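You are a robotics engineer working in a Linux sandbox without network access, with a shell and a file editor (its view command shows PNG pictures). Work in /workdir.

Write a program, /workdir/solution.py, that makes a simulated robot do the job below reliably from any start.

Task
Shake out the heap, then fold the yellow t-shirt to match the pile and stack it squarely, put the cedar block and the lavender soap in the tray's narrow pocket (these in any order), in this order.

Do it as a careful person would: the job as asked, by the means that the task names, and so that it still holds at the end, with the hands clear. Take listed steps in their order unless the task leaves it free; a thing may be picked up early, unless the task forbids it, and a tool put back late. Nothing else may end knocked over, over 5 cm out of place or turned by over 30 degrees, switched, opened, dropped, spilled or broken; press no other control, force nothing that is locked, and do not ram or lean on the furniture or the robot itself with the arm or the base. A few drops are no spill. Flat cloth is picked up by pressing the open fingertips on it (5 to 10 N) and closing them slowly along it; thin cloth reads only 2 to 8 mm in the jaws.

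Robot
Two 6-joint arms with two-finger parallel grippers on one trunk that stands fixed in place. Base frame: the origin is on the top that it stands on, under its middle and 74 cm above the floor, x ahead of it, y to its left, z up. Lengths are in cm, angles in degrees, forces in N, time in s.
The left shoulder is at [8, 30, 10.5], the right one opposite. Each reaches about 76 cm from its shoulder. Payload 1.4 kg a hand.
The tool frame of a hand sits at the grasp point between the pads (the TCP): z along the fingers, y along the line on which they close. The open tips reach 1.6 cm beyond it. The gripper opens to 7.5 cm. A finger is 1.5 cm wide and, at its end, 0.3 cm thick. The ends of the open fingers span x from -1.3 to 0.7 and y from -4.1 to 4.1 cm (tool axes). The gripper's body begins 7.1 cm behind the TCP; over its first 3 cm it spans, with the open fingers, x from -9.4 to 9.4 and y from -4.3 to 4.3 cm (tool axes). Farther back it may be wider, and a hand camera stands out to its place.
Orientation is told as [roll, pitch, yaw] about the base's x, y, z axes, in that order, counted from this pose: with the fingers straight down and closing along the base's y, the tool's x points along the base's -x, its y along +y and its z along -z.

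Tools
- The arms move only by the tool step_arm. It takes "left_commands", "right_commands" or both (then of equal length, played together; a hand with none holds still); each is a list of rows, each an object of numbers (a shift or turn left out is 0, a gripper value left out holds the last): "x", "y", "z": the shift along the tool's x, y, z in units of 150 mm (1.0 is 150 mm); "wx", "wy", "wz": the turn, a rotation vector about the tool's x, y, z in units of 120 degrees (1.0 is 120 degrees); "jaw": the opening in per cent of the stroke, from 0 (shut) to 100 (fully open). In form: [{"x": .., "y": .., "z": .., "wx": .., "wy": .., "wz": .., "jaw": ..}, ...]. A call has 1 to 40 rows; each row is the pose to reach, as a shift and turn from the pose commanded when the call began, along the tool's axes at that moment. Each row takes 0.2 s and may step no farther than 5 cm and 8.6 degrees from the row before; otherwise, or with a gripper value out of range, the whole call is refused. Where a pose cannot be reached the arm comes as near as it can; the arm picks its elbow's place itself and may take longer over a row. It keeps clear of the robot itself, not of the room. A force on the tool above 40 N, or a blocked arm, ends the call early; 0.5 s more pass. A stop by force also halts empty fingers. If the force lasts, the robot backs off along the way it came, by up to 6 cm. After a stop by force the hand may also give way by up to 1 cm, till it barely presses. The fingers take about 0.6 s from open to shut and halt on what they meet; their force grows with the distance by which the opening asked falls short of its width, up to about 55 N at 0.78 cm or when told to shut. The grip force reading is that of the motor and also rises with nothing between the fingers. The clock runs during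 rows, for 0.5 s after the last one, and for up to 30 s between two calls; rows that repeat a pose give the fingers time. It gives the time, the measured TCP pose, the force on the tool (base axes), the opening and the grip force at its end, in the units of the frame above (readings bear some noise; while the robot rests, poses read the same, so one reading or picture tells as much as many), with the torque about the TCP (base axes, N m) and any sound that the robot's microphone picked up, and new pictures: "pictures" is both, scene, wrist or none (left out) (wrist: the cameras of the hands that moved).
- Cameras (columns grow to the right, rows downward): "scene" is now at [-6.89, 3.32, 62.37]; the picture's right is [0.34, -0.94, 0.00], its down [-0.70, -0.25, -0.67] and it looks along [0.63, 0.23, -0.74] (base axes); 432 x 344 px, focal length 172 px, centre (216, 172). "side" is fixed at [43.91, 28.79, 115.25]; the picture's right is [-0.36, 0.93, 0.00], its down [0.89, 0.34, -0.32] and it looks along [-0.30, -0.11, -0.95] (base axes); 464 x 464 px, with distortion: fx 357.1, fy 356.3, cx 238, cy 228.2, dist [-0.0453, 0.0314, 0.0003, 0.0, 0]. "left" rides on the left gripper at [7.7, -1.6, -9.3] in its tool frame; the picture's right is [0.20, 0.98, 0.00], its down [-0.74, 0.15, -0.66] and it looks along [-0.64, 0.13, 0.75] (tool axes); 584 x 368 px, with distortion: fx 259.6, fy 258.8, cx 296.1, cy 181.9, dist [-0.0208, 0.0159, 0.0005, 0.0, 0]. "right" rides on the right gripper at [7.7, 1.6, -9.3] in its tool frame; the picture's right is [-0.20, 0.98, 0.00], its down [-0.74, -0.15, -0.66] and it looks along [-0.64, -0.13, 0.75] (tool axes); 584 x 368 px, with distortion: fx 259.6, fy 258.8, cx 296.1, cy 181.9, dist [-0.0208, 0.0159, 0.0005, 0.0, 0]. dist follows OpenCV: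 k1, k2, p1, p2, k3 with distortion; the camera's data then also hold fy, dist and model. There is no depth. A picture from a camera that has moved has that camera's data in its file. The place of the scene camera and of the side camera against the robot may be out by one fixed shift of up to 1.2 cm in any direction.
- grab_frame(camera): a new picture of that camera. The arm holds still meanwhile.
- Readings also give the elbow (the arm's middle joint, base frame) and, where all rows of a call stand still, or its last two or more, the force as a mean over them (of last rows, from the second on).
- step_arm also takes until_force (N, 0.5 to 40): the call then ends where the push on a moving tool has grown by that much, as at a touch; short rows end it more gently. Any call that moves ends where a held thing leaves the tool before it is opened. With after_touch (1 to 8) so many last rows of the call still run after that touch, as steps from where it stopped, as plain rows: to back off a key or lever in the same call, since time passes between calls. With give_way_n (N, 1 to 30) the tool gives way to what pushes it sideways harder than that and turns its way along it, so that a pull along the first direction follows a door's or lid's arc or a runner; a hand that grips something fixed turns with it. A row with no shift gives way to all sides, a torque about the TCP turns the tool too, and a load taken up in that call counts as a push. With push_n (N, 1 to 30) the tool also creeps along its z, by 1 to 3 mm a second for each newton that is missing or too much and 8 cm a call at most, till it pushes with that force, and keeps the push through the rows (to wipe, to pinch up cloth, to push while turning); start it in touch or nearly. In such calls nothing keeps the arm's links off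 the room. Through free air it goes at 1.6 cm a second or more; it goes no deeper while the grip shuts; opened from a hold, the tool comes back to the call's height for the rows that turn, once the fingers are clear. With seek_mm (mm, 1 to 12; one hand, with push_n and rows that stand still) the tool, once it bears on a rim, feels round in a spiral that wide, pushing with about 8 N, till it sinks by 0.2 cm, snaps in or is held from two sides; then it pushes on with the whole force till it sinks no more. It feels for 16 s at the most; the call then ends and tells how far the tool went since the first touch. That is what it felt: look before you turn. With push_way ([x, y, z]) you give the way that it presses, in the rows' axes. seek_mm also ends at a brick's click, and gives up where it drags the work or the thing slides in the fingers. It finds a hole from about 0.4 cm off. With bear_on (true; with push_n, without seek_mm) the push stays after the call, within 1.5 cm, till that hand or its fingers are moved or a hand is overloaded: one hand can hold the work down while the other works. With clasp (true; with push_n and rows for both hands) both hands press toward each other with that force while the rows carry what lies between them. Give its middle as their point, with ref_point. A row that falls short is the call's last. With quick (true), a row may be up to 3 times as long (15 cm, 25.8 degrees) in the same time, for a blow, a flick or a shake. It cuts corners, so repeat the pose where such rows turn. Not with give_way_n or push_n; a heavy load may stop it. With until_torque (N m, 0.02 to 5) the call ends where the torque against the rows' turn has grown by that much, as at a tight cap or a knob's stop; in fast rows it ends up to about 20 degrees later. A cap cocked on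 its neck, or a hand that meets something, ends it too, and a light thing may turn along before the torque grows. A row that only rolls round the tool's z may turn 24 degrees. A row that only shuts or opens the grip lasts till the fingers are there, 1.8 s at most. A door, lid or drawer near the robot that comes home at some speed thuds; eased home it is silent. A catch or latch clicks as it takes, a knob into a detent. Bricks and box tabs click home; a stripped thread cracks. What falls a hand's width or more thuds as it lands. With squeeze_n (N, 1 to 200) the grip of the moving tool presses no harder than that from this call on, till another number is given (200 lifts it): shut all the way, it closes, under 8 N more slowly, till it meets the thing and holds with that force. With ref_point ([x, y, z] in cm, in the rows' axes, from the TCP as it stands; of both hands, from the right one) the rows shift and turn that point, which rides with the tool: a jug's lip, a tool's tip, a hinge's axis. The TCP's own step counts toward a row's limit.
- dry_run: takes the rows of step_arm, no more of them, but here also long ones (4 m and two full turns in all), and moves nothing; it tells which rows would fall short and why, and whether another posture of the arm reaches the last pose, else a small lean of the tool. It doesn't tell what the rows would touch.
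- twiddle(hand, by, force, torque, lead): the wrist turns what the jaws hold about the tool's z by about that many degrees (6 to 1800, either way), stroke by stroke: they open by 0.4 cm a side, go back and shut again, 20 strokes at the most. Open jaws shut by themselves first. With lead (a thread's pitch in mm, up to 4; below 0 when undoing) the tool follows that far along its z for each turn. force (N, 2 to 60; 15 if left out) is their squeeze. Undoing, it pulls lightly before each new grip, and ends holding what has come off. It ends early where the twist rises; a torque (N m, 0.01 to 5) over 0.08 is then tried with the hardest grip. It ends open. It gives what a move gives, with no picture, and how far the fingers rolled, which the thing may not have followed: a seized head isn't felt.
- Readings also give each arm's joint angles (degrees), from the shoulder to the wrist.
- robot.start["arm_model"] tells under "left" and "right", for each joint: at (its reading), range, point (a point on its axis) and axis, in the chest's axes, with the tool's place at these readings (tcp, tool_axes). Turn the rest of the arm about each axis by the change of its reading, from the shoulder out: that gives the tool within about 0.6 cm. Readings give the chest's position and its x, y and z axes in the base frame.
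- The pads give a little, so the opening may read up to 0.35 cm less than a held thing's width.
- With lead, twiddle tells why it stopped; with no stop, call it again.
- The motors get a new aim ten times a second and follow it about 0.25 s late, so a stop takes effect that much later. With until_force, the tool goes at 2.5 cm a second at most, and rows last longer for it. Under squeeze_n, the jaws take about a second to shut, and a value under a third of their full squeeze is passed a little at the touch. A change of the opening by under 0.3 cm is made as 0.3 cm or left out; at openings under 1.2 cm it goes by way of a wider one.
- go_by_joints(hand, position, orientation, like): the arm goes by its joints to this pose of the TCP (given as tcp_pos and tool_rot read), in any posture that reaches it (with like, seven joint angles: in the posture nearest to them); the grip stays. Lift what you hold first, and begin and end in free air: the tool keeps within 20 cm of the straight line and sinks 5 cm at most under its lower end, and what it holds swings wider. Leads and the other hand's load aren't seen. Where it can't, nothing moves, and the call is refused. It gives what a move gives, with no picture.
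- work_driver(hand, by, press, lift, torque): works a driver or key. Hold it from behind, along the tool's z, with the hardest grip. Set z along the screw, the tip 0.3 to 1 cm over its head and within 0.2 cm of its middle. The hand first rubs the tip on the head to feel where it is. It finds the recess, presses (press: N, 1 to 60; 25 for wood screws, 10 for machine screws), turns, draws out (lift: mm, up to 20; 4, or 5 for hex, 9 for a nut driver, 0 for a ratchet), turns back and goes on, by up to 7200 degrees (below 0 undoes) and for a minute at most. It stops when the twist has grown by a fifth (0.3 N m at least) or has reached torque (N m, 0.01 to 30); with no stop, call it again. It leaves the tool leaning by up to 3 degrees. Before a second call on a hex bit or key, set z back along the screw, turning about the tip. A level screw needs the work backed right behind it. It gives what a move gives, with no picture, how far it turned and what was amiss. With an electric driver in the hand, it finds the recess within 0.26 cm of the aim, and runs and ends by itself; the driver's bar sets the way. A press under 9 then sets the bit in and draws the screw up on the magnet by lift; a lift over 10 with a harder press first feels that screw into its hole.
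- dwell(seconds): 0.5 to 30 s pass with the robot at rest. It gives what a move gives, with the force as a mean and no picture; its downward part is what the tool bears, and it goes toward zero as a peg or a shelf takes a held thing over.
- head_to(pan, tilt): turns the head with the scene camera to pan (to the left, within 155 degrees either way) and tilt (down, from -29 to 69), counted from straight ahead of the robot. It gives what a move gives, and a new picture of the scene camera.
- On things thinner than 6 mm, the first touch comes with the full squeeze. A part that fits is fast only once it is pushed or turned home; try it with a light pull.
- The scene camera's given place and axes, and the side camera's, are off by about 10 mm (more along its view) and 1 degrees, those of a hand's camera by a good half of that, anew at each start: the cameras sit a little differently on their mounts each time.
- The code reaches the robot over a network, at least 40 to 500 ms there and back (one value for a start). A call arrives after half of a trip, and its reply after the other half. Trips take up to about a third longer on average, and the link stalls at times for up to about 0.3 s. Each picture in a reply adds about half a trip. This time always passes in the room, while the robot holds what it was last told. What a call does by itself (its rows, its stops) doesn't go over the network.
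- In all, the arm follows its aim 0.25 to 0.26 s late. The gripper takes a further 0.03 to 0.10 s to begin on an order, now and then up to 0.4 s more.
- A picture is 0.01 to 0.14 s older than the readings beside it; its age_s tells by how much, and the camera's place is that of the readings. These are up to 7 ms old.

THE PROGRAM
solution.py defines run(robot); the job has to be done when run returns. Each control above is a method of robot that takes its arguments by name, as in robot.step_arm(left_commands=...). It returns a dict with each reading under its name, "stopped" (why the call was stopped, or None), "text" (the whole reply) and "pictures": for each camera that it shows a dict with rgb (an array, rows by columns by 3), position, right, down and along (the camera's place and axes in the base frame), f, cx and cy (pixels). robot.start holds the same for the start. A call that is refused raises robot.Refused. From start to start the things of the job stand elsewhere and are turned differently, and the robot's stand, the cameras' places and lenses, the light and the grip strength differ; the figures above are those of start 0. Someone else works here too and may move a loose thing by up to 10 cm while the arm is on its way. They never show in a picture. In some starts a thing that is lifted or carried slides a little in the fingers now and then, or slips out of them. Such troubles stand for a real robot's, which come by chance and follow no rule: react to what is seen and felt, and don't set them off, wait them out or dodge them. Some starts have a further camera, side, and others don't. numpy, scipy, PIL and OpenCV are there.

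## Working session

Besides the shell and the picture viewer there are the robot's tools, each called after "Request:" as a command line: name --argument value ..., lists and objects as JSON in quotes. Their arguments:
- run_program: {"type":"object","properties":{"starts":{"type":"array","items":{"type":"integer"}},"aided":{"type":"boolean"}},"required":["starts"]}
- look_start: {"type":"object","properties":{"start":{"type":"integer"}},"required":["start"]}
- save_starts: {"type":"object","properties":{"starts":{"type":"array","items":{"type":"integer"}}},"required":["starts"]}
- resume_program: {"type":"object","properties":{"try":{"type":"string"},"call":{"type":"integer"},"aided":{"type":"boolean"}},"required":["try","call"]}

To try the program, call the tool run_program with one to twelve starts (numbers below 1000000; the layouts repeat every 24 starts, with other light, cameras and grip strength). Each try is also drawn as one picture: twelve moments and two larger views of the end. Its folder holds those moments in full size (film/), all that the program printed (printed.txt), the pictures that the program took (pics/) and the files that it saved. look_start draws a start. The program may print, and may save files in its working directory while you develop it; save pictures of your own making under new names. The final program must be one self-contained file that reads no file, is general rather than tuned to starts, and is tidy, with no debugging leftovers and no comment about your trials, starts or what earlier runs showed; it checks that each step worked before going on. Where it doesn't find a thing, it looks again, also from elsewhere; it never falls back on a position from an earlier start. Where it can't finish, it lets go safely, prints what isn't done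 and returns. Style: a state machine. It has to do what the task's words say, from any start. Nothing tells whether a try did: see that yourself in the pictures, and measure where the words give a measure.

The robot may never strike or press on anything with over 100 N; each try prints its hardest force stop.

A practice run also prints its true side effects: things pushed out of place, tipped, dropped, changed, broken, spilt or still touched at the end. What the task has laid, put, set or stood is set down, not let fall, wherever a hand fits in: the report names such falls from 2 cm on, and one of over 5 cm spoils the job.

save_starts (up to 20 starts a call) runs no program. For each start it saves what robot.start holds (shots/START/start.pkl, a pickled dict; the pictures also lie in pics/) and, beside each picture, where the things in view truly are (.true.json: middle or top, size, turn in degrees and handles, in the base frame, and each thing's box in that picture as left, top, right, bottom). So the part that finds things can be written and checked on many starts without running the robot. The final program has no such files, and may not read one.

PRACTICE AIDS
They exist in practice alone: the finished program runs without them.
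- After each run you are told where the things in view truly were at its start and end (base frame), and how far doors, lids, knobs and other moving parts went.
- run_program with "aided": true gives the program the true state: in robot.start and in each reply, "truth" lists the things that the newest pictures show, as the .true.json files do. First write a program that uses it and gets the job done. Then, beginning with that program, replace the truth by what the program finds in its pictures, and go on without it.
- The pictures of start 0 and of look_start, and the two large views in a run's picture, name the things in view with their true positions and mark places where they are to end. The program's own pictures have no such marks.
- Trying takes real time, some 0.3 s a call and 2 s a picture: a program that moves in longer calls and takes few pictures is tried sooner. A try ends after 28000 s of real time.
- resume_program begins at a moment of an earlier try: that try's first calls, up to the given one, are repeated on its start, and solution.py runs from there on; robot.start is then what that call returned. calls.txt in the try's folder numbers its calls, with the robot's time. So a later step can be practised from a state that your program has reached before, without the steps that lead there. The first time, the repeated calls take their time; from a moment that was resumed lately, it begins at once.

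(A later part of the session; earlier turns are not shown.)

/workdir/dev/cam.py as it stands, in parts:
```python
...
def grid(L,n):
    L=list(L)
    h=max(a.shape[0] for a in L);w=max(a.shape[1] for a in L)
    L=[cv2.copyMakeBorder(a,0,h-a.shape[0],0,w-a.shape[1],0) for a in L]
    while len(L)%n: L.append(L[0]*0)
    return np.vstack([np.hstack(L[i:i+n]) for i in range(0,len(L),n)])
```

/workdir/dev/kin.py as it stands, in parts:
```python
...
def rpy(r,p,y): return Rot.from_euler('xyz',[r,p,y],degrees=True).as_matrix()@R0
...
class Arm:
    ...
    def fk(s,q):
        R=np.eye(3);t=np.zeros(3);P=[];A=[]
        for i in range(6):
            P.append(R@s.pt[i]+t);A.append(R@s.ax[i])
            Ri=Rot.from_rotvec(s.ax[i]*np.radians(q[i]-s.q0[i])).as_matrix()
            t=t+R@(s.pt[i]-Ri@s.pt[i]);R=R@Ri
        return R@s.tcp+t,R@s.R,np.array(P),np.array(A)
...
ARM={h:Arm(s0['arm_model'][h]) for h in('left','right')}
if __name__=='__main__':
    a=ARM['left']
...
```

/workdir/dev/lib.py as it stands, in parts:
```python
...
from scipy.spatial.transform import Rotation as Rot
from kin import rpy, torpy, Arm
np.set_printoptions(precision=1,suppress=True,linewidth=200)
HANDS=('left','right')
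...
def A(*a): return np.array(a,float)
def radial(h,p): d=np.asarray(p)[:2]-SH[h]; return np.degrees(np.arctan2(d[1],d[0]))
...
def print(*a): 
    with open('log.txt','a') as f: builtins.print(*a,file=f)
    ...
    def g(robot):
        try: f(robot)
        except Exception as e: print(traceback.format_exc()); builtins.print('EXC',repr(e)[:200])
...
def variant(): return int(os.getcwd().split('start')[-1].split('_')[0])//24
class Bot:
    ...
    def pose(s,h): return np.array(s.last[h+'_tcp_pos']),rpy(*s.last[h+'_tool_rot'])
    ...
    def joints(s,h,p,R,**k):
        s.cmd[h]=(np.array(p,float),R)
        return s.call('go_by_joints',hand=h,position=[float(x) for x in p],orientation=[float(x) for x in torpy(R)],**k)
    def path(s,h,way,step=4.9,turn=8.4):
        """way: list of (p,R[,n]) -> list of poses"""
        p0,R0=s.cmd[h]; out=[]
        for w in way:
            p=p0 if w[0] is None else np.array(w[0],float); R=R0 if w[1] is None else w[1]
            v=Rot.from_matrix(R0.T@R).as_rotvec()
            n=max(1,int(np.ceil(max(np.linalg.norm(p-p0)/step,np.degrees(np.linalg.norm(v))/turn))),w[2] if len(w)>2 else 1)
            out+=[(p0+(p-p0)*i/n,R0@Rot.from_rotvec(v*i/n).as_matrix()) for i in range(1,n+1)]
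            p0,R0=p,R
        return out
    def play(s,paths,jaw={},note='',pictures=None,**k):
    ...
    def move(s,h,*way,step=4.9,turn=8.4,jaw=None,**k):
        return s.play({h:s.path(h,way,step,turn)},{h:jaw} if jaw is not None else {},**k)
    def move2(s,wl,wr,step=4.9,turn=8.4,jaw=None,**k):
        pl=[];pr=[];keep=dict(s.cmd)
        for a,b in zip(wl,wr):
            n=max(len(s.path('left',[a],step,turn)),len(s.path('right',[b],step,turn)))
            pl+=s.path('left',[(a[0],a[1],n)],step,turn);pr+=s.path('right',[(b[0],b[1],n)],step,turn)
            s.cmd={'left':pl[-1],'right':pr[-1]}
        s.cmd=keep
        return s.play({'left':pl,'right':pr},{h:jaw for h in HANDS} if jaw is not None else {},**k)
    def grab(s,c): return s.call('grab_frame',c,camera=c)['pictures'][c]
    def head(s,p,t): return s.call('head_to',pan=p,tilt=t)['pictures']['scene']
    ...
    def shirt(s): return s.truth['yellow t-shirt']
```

Request:
run_program --starts '[4,28,52,76,100,124]' --aided true

```text
start 4: the program ran to its end; ended at 23 s after 9 calls; force stops 0; side effects: tee is still touched; picture: runs/007_start4/film.png
truly, at the start (base frame, cm): yellow t-shirt middle [24.5, 0.6, 3.2], its own corners (two of the hem, then the upper outer ends) [[31.5, 4.3, 0.1], [25.3, 0.6, 0.1], [15.9, 7.5, 0.1], [32.7, -4.1, 0.1]], the middle of its top edge [16.0, -0.8, 0.5], 21% lying open; cedar block middle [32.2, -18.3, 1.0], turned 82.0 degrees; tray's narrow pocket top [9.9, 58.2, 0.4], turned 90.0 degrees; lavender soap middle [24.0, -23.9, 1.0], turned 102.0 degrees; folded t-shirt middle [27.5, 58.3, 3.6], turned 90.0 degrees; folded t-shirt middle [26.7, 58.2, 1.5], turned 89.0 degrees; drawer tray middle [24.1, 58.1, 1.3], turned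 90.0 degrees
truly, at the end (base frame, cm): yellow t-shirt middle [41.1, 4.2, 52.4], its own corners (two of the hem, then the upper outer ends) [[41.8, 8.0, 46.2], [41.4, 3.8, 51.9], [39.7, 6.0, 55.8], [46.2, 8.2, 33.4]], the middle of its top edge [39.0, 5.0, 41.7], 12% lying open; cedar block middle [32.2, -18.3, 1.0], turned 82.0 degrees; tray's narrow pocket top [9.9, 58.2, 0.4], turned 90.0 degrees; lavender soap middle [24.0, -23.9, 1.0], turned 102.0 degrees

start 28: the program ran to its end; ended at 23 s after 9 calls; force stops 0; side effects: tee is still touched; picture: runs/007_start28/film.png
truly, at the start (base frame, cm): yellow t-shirt middle [24.5, 0.6, 3.2], its own corners (two of the hem, then the upper outer ends) [[31.5, 4.3, 0.1], [25.3, 0.6, 0.1], [15.9, 7.5, 0.1], [32.7, -4.1, 0.1]], the middle of its top edge [16.0, -0.8, 0.5], 21% lying open; cedar block middle [32.2, -18.3, 1.0], turned 82.0 degrees; tray's narrow pocket top [9.9, 58.2, 0.4], turned 90.0 degrees; lavender soap middle [24.0, -23.9, 1.0], turned 102.0 degrees; folded t-shirt middle [27.5, 58.3, 3.6], turned 90.0 degrees; folded t-shirt middle [26.7, 58.2, 1.5], turned 89.0 degrees; drawer tray middle [24.1, 58.1, 1.3], turned 90.0 degrees
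truly, at the end (base frame, cm): yellow t-shirt middle [40.2, 6.9, 45.7], its own corners (two of the hem, then the upper outer ends) [[40.5, 1.8, 38.7], [43.3, 3.1, 46.6], [37.1, 2.7, 60.5], [38.2, 7.7, 20.8]], the middle of its top edge [43.9, 0.3, 39.8], 10% lying open; cedar block middle [32.2, -18.3, 1.0], turned 82.0 degrees; tray's narrow pocket top [9.9, 58.2, 0.4], turned 90.0 degrees; lavender soap middle [24.0, -23.9, 1.0], turned 102.0 degrees

start 52: the program ran to its end; ended at 18 s after 8 calls; force stops 0; side effects: none; picture: runs/007_start52/film.png
truly, at the start (base frame, cm): yellow t-shirt middle [24.5, 0.6, 3.2], its own corners (two of the hem, then the upper outer ends) [[31.5, 4.3, 0.1], [25.3, 0.6, 0.1], [15.9, 7.5, 0.1], [32.7, -4.1, 0.1]], the middle of its top edge [16.0, -0.8, 0.5], 21% lying open; cedar block middle [32.2, -18.3, 1.0], turned 82.0 degrees; tray's narrow pocket top [9.9, 58.2, 0.4], turned 90.0 degrees; lavender soap middle [24.0, -23.9, 1.0], turned 102.0 degrees; folded t-shirt middle [27.5, 58.3, 3.6], turned 90.0 degrees; folded t-shirt middle [26.7, 58.2, 1.5], turned 89.0 degrees; drawer tray middle [24.1, 58.1, 1.3], turned 90.0 degrees
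truly, at the end (base frame, cm): yellow t-shirt middle [32.9, 4.0, 2.8], its own corners (two of the hem, then the upper outer ends) [[37.5, 8.8, 0.2], [33.1, 4.4, 0.1], [21.9, 6.5, 0.1], [36.5, -0.6, 0.1]], the middle of its top edge [24.4, 0.9, 0.6], 20% lying open; cedar block middle [32.2, -18.3, 1.0], turned 82.0 degrees; tray's narrow pocket top [9.9, 58.2, 0.4], turned 90.0 degrees; lavender soap middle [24.0, -23.9, 1.0], turned 102.0 degrees
EXC Refused('row 1 steps farther than a row can; nothing moved')

start 76: the program ran to its end; ended at 22 s after 9 calls; force stops 0; side effects: none; picture: runs/007_start76/film.png
truly, at the start (base frame, cm): yellow t-shirt middle [24.5, 0.6, 3.2], its own corners (two of the hem, then the upper outer ends) [[31.5, 4.3, 0.1], [25.3, 0.6, 0.1], [15.9, 7.5, 0.1], [32.7, -4.1, 0.1]], the middle of its top edge [16.0, -0.8, 0.5], 21% lying open; cedar block middle [32.2, -18.3, 1.0], turned 82.0 degrees; tray's narrow pocket top [9.9, 58.2, 0.4], turned 90.0 degrees; lavender soap middle [24.0, -23.9, 1.0], turned 102.0 degrees; folded t-shirt middle [27.5, 58.3, 3.6], turned 90.0 degrees; folded t-shirt middle [26.7, 58.2, 1.5], turned 89.0 degrees; drawer tray middle [24.1, 58.1, 1.3], turned 90.0 degrees
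truly, at the end (base frame, cm): yellow t-shirt middle [40.0, 7.5, 4.2], its own corners (two of the hem, then the upper outer ends) [[37.1, 7.6, 0.2], [36.9, 4.3, 1.0], [36.3, 8.5, 7.8], [41.2, -0.5, 0.1]], the middle of its top edge [36.6, 10.9, 0.8], 15% lying open; cedar block middle [32.2, -18.3, 1.0], turned 82.0 degrees; tray's narrow pocket top [9.9, 58.2, 0.4], turned 90.0 degrees; lavender soap middle [24.0, -23.9, 1.0], turned 102.0 degrees

start 100: the program ran to its end; ended at 24 s after 9 calls; force stops 0; side effects: tee is still touched; picture: runs/007_start100/film.png
truly, at the start (base frame, cm): yellow t-shirt middle [24.5, 0.6, 3.2], its own corners (two of the hem, then the upper outer ends) [[31.5, 4.3, 0.1], [25.3, 0.6, 0.1], [15.9, 7.5, 0.1], [32.7, -4.1, 0.1]], the middle of its top edge [16.0, -0.8, 0.5], 21% lying open; cedar block middle [32.2, -18.3, 1.0], turned 82.0 degrees; tray's narrow pocket top [9.9, 58.2, 0.4], turned 90.0 degrees; lavender soap middle [24.0, -23.9, 1.0], turned 102.0 degrees; folded t-shirt middle [27.5, 58.3, 3.6], turned 90.0 degrees; folded t-shirt middle [26.7, 58.2, 1.5], turned 89.0 degrees; drawer tray middle [24.1, 58.1, 1.3], turned 90.0 degrees
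truly, at the end (base frame, cm): yellow t-shirt middle [38.9, 8.0, 58.6], its own corners (two of the hem, then the upper outer ends) [[39.7, 10.6, 49.8], [43.4, 6.6, 58.4], [39.8, 5.4, 56.4], [40.2, 13.1, 41.5]], the middle of its top edge [39.0, 1.9, 49.5], 13% lying open; cedar block middle [32.2, -18.3, 1.0], turned 82.0 degrees; tray's narrow pocket top [9.9, 58.2, 0.4], turned 90.0 degrees; lavender soap middle [24.0, -23.9, 1.0], turned 102.0 degrees

start 124: the program ran to its end; ended at 22 s after 9 calls; force stops 0; side effects: tee is still touched; picture: runs/007_start124/film.png
truly, at the start (base frame, cm): yellow t-shirt middle [24.5, 0.6, 3.2], its own corners (two of the hem, then the upper outer ends) [[31.5, 4.3, 0.1], [25.3, 0.6, 0.1], [15.9, 7.5, 0.1], [32.7, -4.1, 0.1]], the middle of its top edge [16.0, -0.8, 0.5], 21% lying open; cedar block middle [32.2, -18.3, 1.0], turned 82.0 degrees; tray's narrow pocket top [9.9, 58.2, 0.4], turned 90.0 degrees; lavender soap middle [24.0, -23.9, 1.0], turned 102.0 degrees; folded t-shirt middle [27.5, 58.3, 3.6], turned 90.0 degrees; folded t-shirt middle [26.7, 58.2, 1.5], turned 89.0 degrees; drawer tray middle [24.1, 58.1, 1.3], turned 90.0 degrees
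truly, at the end (base frame, cm): yellow t-shirt middle [42.6, 4.3, 46.7], its own corners (two of the hem, then the upper outer ends) [[36.0, 7.5, 38.8], [41.9, 4.8, 45.8], [36.9, 3.0, 58.4], [46.6, 7.7, 23.9]], the middle of its top edge [37.7, 3.4, 39.2], 10% lying open; cedar block middle [32.2, -18.3, 1.0], turned 82.0 degrees; tray's narrow pocket top [9.9, 58.2, 0.4], turned 90.0 degrees; lavender soap middle [24.0, -23.9, 1.0], turned 102.0 degrees
```

```bash
cd /workdir; cat runs/007_start4/log.txt; for s in 28 52 76 100 124; do grep -A1 -e '^\[[56]\]' runs/007_start$s/log.txt | cut -c1-130; tail -1 runs/007_start$s/log.txt; done; cat > dev/pics.py <<'E'
import sys,glob
from cam import *
# pics.py ncols scale files...
n=int(sys.argv[1]);sc=float(sys.argv[2]);L=[]
for f in sys.argv[3:]:
    a=cv2.imread(f);a=cv2.resize(a,None,fx=sc,fy=sc,interpolation=cv2.INTER_AREA if sc<1 else cv2.INTER_CUBIC)
    p=f.split('/');cv2.putText(a,p[-3].replace('_start','/') +' '+p[-1][:-4] if len(p)>2 else f,(3,14),0,.45,(0,255,255),1);L.append(a)
cv2.imwrite('/workdir/out/a.png',grid(L,n))
E
python3 dev/pics.py 3 0.8 $(for s in 4 28 52 76 100 124; do ls runs/007_start$s/pics/*_left.png | tail -1;  ls runs/007_start$s/pics/*_scene.png | tail -1; ls runs/007_start$s/pics/*_right.png | tail -1; done)
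```

```text
[1] go_by_joints  t=1.6 real=1 
      r [27.88, -27.89, 40.02] [7.5, -84.6, 27.3] F [0.0, -0.3, 1.4] o 7.5 0.1 cmd [ 28. -28.  40.]
[2] go_by_joints  t=3.1 real=3 
      l [18.45, 5.12, 14.83] [-0.7, -0.3, -38.8] F [1.4, -2.5, 0.9] o 7.5 0.0 cmd [18.2  5.6 15. ]
[3] step_arm  t=4.4 real=9 
      l [18.18, 5.15, 3.51] [-0.9, -0.6, -38.8] F [0.3, -0.6, 1.7] o 3.81 0.0 cmd [18.2  5.6  3. ]
      shirt [[31.5, 4.3, 0.1], [25.3, 0.7, 0.1], [16.0, 7.6, 0.1], [32.7, -4.1, 0.1]] neck [15.9, -0.7, 0.5] open 0.21 top 9.6
[4] step_arm  t=5.8 real=22 
      l [18.17, 5.2, 2.66] [-0.9, -0.6, -38.7] F [-0.3, -0.3, 2.7] o 3.81 0.0 cmd [18.2  5.6  3. ]
[5] step_arm  t=13.5 real=124 
      l [18.12, 5.34, 2.22] [-0.6, -0.6, -38.8] F [0.2, 0.1, 9.5] o 0.59 10.4 cmd [18.2  5.6  3. ]
      shirt [[31.5, 4.3, 0.1], [25.2, 0.7, 0.1], [15.8, 7.2, 0.3], [32.7, -4.1, 0.1]] neck [15.7, -0.7, 0.5] open 0.2 top 9.0
[6] step_arm  t=17.6 real=168 
      l [38.24, 6.98, 57.56] [178.5, -77.5, 146.6] F [-0.6, 1.8, -2.9] o 0.31 55.1 cmd [38.  8. 60.]
[7] head_to  t=19.1 real=182 
      shirt [[41.7, 7.5, 45.8], [41.3, 3.4, 51.5], [39.2, 5.6, 55.2], [47.2, 8.3, 33.3]] neck [39.0, 5.0, 41.4] open 0.13 top 62.9
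[8] step_arm  t=22.6 real=206 
      l [38.52, 7.27, 58.14] [177.1, -76.1, 148.1] F [0.0, 0.6, -2.4] o 0.29 55.1 cmd [38.  8. 60.]
      shirt [[41.7, 8.2, 46.2], [41.3, 4.0, 51.9], [39.7, 6.0, 55.9], [46.8, 9.4, 33.6]] neck [39.0, 5.8, 41.8] open 0.12 top 63.5
[9] grab_frame right t=22.6 real=209 
      > taken
      shirt [[41.8, 8.1, 46.2], [41.4, 3.8, 51.9], [39.7, 6.0, 55.9], [45.8, 8.9, 33.5]] neck [39.0, 5.1, 41.7] open 0.12 top 63.5
[5] step_arm  t=10.2 real=73 
      l [18.5, 4.96, 2.1] [1.9, -0.6, -128.6] F [-1.0, -0.3, 7.8] o 0.25 51.9 cmd [18.2  5.6  3. ]
--
[6] step_arm  t=16.0 real=126 
      l [38.87, 6.77, 57.19] [177.5, -79.0, 147.0] F [-2.7, 2.1, -6.6] o 0.25 51.3 cmd [38.  8. 60.]
      shirt [[41.0, 1.9, 38.7], [43.6, 3.2, 46.6], [37.1, 2.7, 60.5], [39.1, 8.1, 20.8]] neck [44.5, 0.5, 39.8] open 0.1 top 62.7
[5] step_arm  t=13.4 real=135 
      l [18.25, 5.21, 2.31] [-0.9, -0.8, -38.7] F [0.7, -1.0, 9.5] o 0.11 6.3 cmd [18.2  5.6  3. ]
--
[6] step_arm  t=16.3 real=164 STOP:stopped in row 8 (left hand): the held thing left the tool; the commanded pose is now the measu
      l [35.46, 11.64, 27.22] [1.7, -40.9, -35.6] F [-0.1, 0.1, 0.9] o 0.0 0.2 cmd [38.  8. 60.]

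[5] step_arm  t=12.5 real=101 
      l [18.01, 5.43, 2.04] [0.4, -0.4, -128.6] F [-1.0, -1.5, 9.0] o 0.2 8.9 cmd [18.2  5.6  3. ]
--
[6] step_arm  t=18.0 real=143 
      l [38.29, 7.87, 58.49] [179.3, -77.0, 145.7] F [1.3, -0.3, 0.7] o 0.17 7.4 cmd [38.  8. 60.]
      shirt [[37.1, 7.6, 0.2], [37.0, 4.3, 1.0], [36.9, 7.5, 8.5], [41.2, -0.4, 0.1]] neck [36.5, 11.0, 0.9] open 0.14 top 14.2
[5] step_arm  t=13.6 real=149 
      l [18.57, 5.44, 2.26] [0.0, -0.9, -38.7] F [0.3, 2.3, 8.5] o 0.78 31.7 cmd [18.2  5.6  3. ]
--
[6] step_arm  t=17.7 real=237 
      l [38.55, 7.38, 57.73] [-178.9, -77.5, 144.0] F [1.3, 1.9, 1.6] o 0.76 30.6 cmd [38.  8. 60.]
      shirt [[39.7, 10.5, 49.7], [43.5, 6.6, 58.4], [39.8, 5.4, 56.4], [40.8, 13.0, 41.4]] neck [39.2, 1.9, 49.5] open 0.13 top 67.4
[5] step_arm  t=10.5 real=102 
      l [18.98, 4.75, 2.28] [3.3, -0.3, -129.0] F [-0.8, -0.8, 9.0] o 0.37 54.9 cmd [18.2  5.6  3. ]
--
[6] step_arm  t=16.0 real=158 
      l [39.6, 6.47, 56.89] [177.1, -80.3, 148.0] F [-1.5, 1.6, -7.8] o 0.34 55.5 cmd [38.  8. 60.]
      shirt [[36.3, 8.0, 38.8], [42.0, 4.8, 45.8], [36.9, 3.0, 58.4], [46.4, 7.7, 23.9]] neck [37.8, 3.5, 39.2] open 0.1 top 62.1
```

View /workdir/out/a.png

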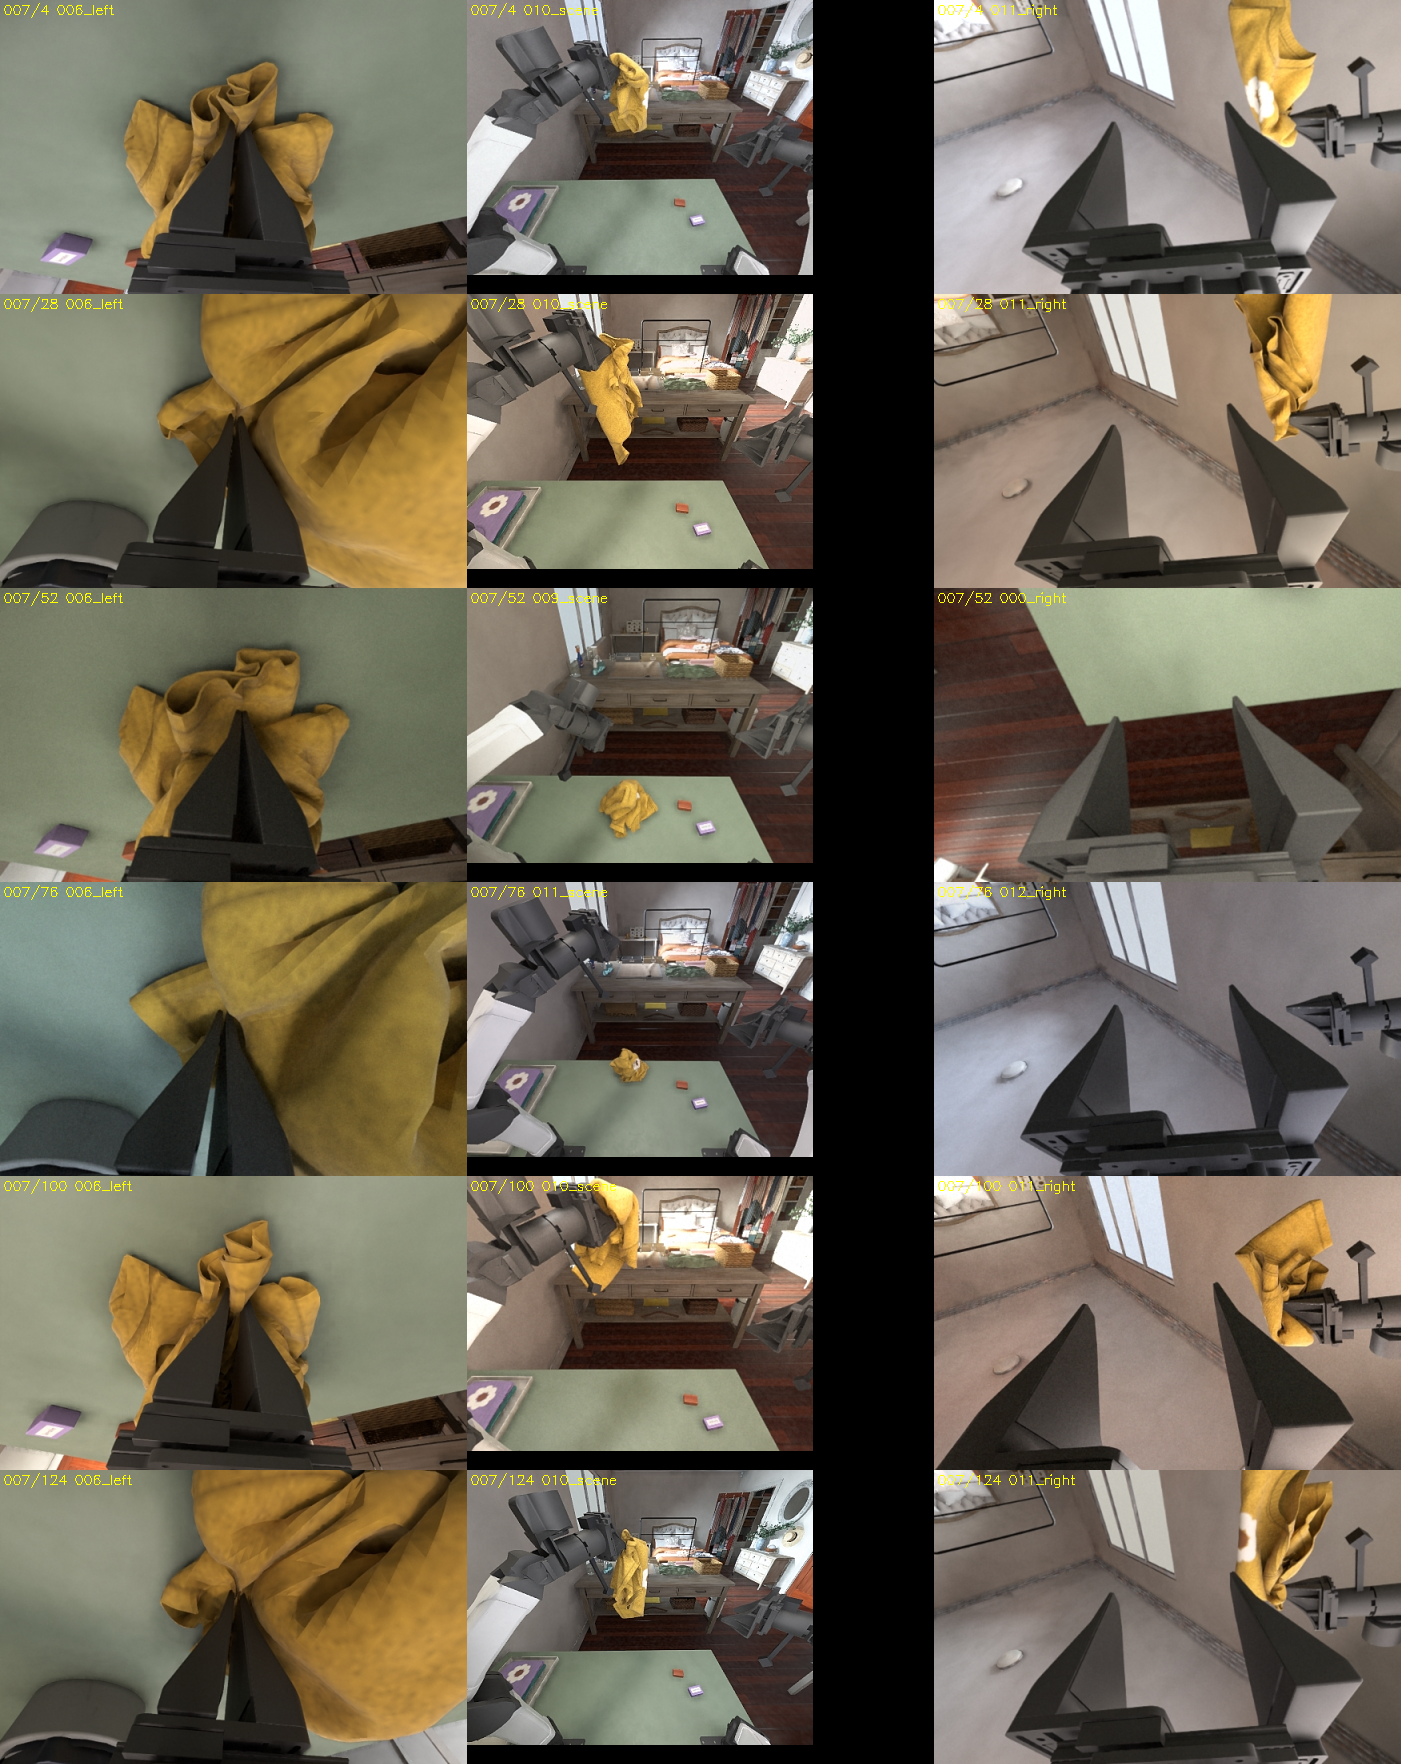

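```bash
cd /workdir; for s in 4 28 52 76 100 124; do echo $s $(stat -c %w runs/007_start$s/log.txt | cut -c12-19) $(stat -c %y runs/007_start$s/log.txt| cut -c12-19) $(stat -c %y runs/007_start$s/film.png| cut -c12-19) $(ls runs/007_start$s/pics | grep 000.*png); done; grep STOP runs/007_start52/log.txt; grep '>' runs/007_start52/log.txt runs/007_start76/log.txt; cat runs/007_start28/calls.txt; python3 -c "import mujoco; print(mujoco.__version__)"; lscpu | grep -e 'Model name' -e MHz -e Flags | cut -c1-200
```

```text
4 10:03:39 10:07:06 00:00:00 000_left.png 000_right.png 000_scene.png 000_side.png
28 10:03:40 10:06:32 00:00:00 000_left.png 000_right.png 000_scene.png 000_side.png
52 10:03:39 10:06:28 00:00:00 000_left.png 000_right.png 000_scene.png 000_side.png
76 10:03:39 10:06:37 00:00:00 000_left.png 000_right.png 000_scene.png 000_side.png
100 10:03:40 10:08:52 00:00:00 000_left.png 000_right.png 000_scene.png 000_side.png
124 10:03:40 10:06:58 00:00:00 000_left.png 000_right.png 000_scene.png 000_side.png
[6] step_arm  t=16.3 real=164 STOP:stopped in row 8 (left hand): the held thing left the tool; the commanded pose is now the measured one
runs/007_start52/log.txt:      > stopped in row 8 (left hand): the held thing left the tool; the commanded pose is now the measured one
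runs/007_start76/log.txt:      > stopped in row 9 (left hand): the held thing left the tool; the commanded pose is now the measured one
runs/007_start76/log.txt:      > taken
1 1.7 s go_by_joints
2 3.7 s go_by_joints
3 5.3 s step_arm
4 7.0 s step_arm
5 10.2 s step_arm
6 16.0 s step_arm
7 17.7 s head_to
8 21.7 s step_arm
9 22.4 s grab_frame
3.10.0bash: lscpu: command not found
```

```bash
cd /workdir
cat > solution.py <<'E'
import sys; sys.path.insert(0,'/workdir/dev')
from lib import *
def unit(v): return v/np.linalg.norm(v)
def yaw_for(h,g,close):
    rad=radial(h,g); yaw=np.degrees(np.arctan2(close[1],close[0]))+90
    return (yaw-rad+90)%180-90+rad
def pinch(b,T,op=55,mode=0):
    """T: hand->(xy,close dir)"""
    P={h:b.path(h,[([g[0],g[1],14],rpy(0,0,yaw_for(h,g,c)))]) for h,(g,c) in T.items()}
    b.play(P,{h:op for h in T},'over')
    z=0.6 if mode==0 else 2.2
    b.play({h:b.path(h,[([g[0],g[1],4.5],None),([g[0],g[1],z],None,3)]) for h,(g,c) in T.items()},{},'down')
    k={} if mode==0 else dict(push_n=7)
    b.play({h:[b.cmd[h]]*7 for h in T},{h:[op,op,op*.75,op*.5,op*.25,0,0] for h in T},'shut',pictures='wrist',**k)
    if mode:
        for h in T: b.cmd[h]=(b.cmd[h][0]*[1,1,0]+[0,0,b.pose(h)[0][2]-.8],b.cmd[h][1])
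def ori(h,p,pitch): return rpy(0,pitch,radial(h,p))
def hang_lay(b,h):
    s=1 if h=='left' else -1
    p=b.cmd[h][0]; P=A(33,-s*8,60)
    b.move(h,([p[0],p[1],12],None),([33,-s*2,34],ori(h,P,-55)),(P,ori(h,P,-108)),note='lift')
    R=b.cmd[h][1]
    b.play({h:[(P+A(*d),R) for d in [(0,0,-14),(0,0,-14),(0,0,0),(0,0,0),(0,0,-14),(0,0,-14),(0,0,0),(0,0,0),(0,0,0)]]},quick=True,note='shake',pictures='scene')
    L=60-min(c[2] for c in b.shirt['own_corners'])
    Q=A(30,-s*16,min(L+2,48)); E=A(30,-s*16+s*(L-2),5)
    b.move(h,(Q,ori(h,Q,-90)),((Q+E)/2,ori(h,(Q+E)/2,-45)),(E,ori(h,E,0)),note='lay',pictures='scene')
def far_corner(b,h):
    C=np.array(b.shirt['own_corners'])[:,:2]; p=b.pose(h)[0][:2]
    c=C[np.argmax(np.linalg.norm(C-p,axis=1))]; u=unit(np.array(b.shirt['centre'][:2])-c)
    return c+u*1.5,u
def spread_lay(b,d,y0=0):
    pl,pr=b.cmd['left'][0],b.cmd['right'][0]
    def both(x,z,pitch,d=d): return (A(x,y0+d/2,z),rpy(0,pitch,-15)),(A(x,y0-d/2,z),rpy(0,pitch,15))
    w=[((pl*[1,1,0]+[0,0,12],None),(pr*[1,1,0]+[0,0,12],None)),both(45,35,-65,d-4),both(52,44,-85)]
    b.move2([a for a,_ in w],[a for _,a in w],note='spread',pictures='scene')
    D=[(0,0,-14),(0,0,-14),(0,0,0),(0,0,0),(0,0,-14),(0,0,-14),(0,0,0),(0,0,0),(0,0,0)]
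    b.play({h:[(b.cmd[h][0]+A(*e),b.cmd[h][1]) for e in D] for h in HANDS},quick=True,note='shake',pictures='scene')
    w=[both(60,22,-60),both(52,10,-35),both(30,6,-10),both(15,3,0)]
    b.move2([a for a,_ in w],[a for _,a in w],note='lay')
    b.play({h:[b.cmd[h]]*3+b.path(h,[(b.cmd[h][0]+A(0,0,9),None),(A(24,40 if h=='left' else -40,16),rpy(0,0,0))]) for h in HANDS},{h:50 for h in HANDS},'release',pictures='scene')
    b.grab('side')
@safe
def run(robot):
    k=variant()
    b=Bot(robot); c=np.array(b.shirt['centre'][:2]); C=np.array(b.shirt['own_corners'])[:,:2]
    b.joints('right',[30,-30,16],rpy(0,0,0)); b.joints('left',[30,30,16],rpy(0,0,0)); b.head(0,52)
    mode=k%2
    if k<4:
        T={h:(C[i]+unit(c-C[i])*[0.7,1.5][k//2],unit(c-C[i])) for h,i in(('left',2),('right',3))}
        pinch(b,T,55,mode); spread_lay(b,40)
    else:
        pinch(b,{'left':(C[2]+unit(c-C[2])*1.0,unit(c-C[2]))},55,mode)
        for h,o in(('left','right'),('right','left')):
            hang_lay(b,h)
            pinch(b,{o:far_corner(b,h)},55,mode)
            if h=='left':
                b.play({h:[b.cmd[h]]*3+b.path(h,[(b.cmd[h][0]+A(0,0,9),None),(A(28,36,16),rpy(0,0,0))])},{h:50},'release')
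        spread_lay(b,47)
E
for i in 13 109; do python3 dev/mock.py $i; done 2>&1 | cut -c1-200
```

```text
MOCK: falls short right 6.0 [37.6 -5.5 14. ] [ 0.   0.  54.5] [ 39.4  45.3  36.7  87.   90.  -15. ]
MOCK: falls short right 1.6 [37.6 -5.5 12. ] [ 0.   0.  54.5] [ 39.4  42.2  47.8  87.   90.  -15. ]
mock time 26.5
MOCK: falls short right 5.5 [37. -5. 14.] [ 0.   0.  54.5] [ 40.4  44.2  38.8  87.   90.  -14. ]
MOCK: falls short right 1.3 [37. -5. 12.] [ 0.   0.  54.5] [ 40.4  41.5  49.1  87.   90.  -14. ]
mock time 66.6
```

```bash
cd /workdir/dev; python3 - <<'E'
from kin import *
np.set_printoptions(precision=3,suppress=True)
for h in ARM:
    t,R,P,A=ARM[h].fk([0,0,90,90,90,0]); print(h,t,'\n',R,'\n',P,'\n',A)
E
cat >> kin.py <<'E'
E
python3 - <<'E'
s=open('kin.py').read()
s=s.replace("if __name__==","""LO=np.array([-148,-88,2,-88,2,-118.]);HI=np.array([173,118,175,88,178,118.])
def cik(h,p,R):
    '''closed form; joint angles as read, or None'''
    sg=1 if h=='left' else -1
    W=np.asarray(p,float)-4.4*R[:,0]-16.45*R[:,2]-[6,30*sg,10.5]
    a=np.arctan2(W[1],W[0]);e=np.array([np.cos(a),np.sin(a),0]);n=np.array([-e[1],e[0],0])
    z=R[:,2];s=np.arctan2(z@e,z[2]);s=s+2*np.pi if s<-np.pi/2 else s
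    d=np.array([np.sin(s),np.cos(s)]);w=np.array([W@e-2,W[2]])-7.4*d
    c=(w@w-26.4**2-25.22**2)/(2*26.4*25.22)
    if abs(c)>1: return None
    b=np.arccos(c);q2=np.arctan2(w[0],w[1])-np.arctan2(25.22*np.sin(b),26.4+25.22*c)
    x0=e*np.cos(s)-np.array([0,0,np.sin(s)])
    roll=np.arctan2(R[:,0]@np.cross(z,x0),R[:,0]@x0)
    q=np.degrees([-sg*a,q2,b,s-q2-b,np.pi/2+sg*np.arcsin(z@n),-sg*roll])
    return q+[0,0,13.77,-13.77,0,0]
def margin(h,p,R):
    q=cik(h,p,R)
    return -99 if q is None else min((q-LO).min(),(HI-q).min(),q[2]-24)
def lean(h,p,R,t):
    d=np.asarray(p,float)[:2]-[6,30 if h=='left' else -30];d/=np.linalg.norm(d)
    return Rot.from_rotvec(np.radians(t)*np.array([d[1],-d[0],0])).as_matrix()@R
def easy(h,p,R,m=4):
    for t in range(0,130,2):
        if margin(h,p,lean(h,p,R,t))>=m: return lean(h,p,R,t)
    return R
if __name__==""")
open('kin.py','w').write(s)
E
python3 - <<'E'
from kin import *
np.set_printoptions(precision=1,suppress=True)
rng=np.random.default_rng(0)
for h in ARM:
  for i in range(4):
    q=rng.uniform([-70,-20,40,-60,40,-100],[70,60,120,80,140,100]);t,R,_,_=ARM[h].fk(q);print(h,q,cik(h,t,R)-q)
E
```

```text
left [28.095 30.002 18.876] 
 [[-1.  0.  0.]
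 [ 0.  1.  0.]
 [-0.  0. -1.]] 
 [[ 6.    30.     6.41 ]
 [ 8.    29.999 10.5  ]
 [ 7.998 30.002 36.901]
 [32.496 29.996 42.904]
 [36.444 30.001 35.51 ]
 [32.495 30.004 31.972]] 
 [[ 0.  0. -1.]
 [-0.  1.  0.]
 [-0.  1.  0.]
 [-0.  1. -0.]
 [ 1.  0.  0.]
 [-0. -0.  1.]]
right [ 28.094 -30.004  18.875] 
 [[-1. -0. -0.]
 [-0.  1. -0.]
 [ 0. -0. -1.]] 
 [[  6.    -30.      6.41 ]
 [  8.    -29.996  10.5  ]
 [  7.998 -29.992  36.904]
 [ 32.502 -29.999  42.908]
 [ 36.449 -29.999  35.499]
 [ 32.5   -30.     31.972]] 
 [[ 0.  0.  1.]
 [ 0.  1.  0.]
 [ 0.  1.  0.]
 [ 0.  1.  0.]
 [-1. -0.  0.]
 [-0. -0. -1.]]
left [ 19.2   1.6  43.3 -57.7 121.3  82.6] [-0.4  0.4 -1.1  0.9  0.1  0.4]
left [ 14.9  38.4  83.5  70.9 121.6 -99.5] [-0.1  0.   0.3 -0.4  0.  -0.2]
left [ 50.  -17.3  98.4 -35.4 126.3   8.3] [-0.3  0.3 -0.5  0.3 -0.2  0.2]
left [-28.   13.8  42.3 -42.6 107.1  29.4] [-0.1  0.7 -1.5  0.9 -0.   0.1]
right [ 16.2  10.7 119.8  77.3 108.6  30.1] [-0.1 -0.   0.4 -0.4  0.1 -0.1]
right [ 26.4  11.1  50.8  41.   92.5 -38. ] [-0.   0.4 -0.4  0.  -0.  -0. ]
right [ -2.   51.2 114.7  -9.9  97.2 -35.6] [-0.   0.4 -0.3 -0.1 -0.  -0. ]
right [13.2  7.  71.3 64.6 62.7 24.6] [ 0.1  0.1  0.3 -0.4  0.1  0.1]
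```

```bash
cd /workdir; sed -i 's/16.45/16.63/' dev/kin.py; sed -i 's/from kin import rpy, torpy, Arm/from kin import rpy, torpy, Arm, cik, easy, margin, lean/; s/R=R0 if w\[1\] is None else w\[1\]$/R=easy(h,p,R0 if w[1] is None else w[1])/' dev/lib.py
python3 - <<'E'
s=open('solution.py').read()
s=s.replace("([g[0],g[1],4.5],None)","([g[0],g[1],4.5],rpy(0,0,yaw_for(h,g,c)))")
open('solution.py','w').write(s)
E
for i in 13 109; do python3 dev/mock.py $i; done 2>&1 | cut -c1-200
```

```text
mock time 26.5
mock time 66.6
```

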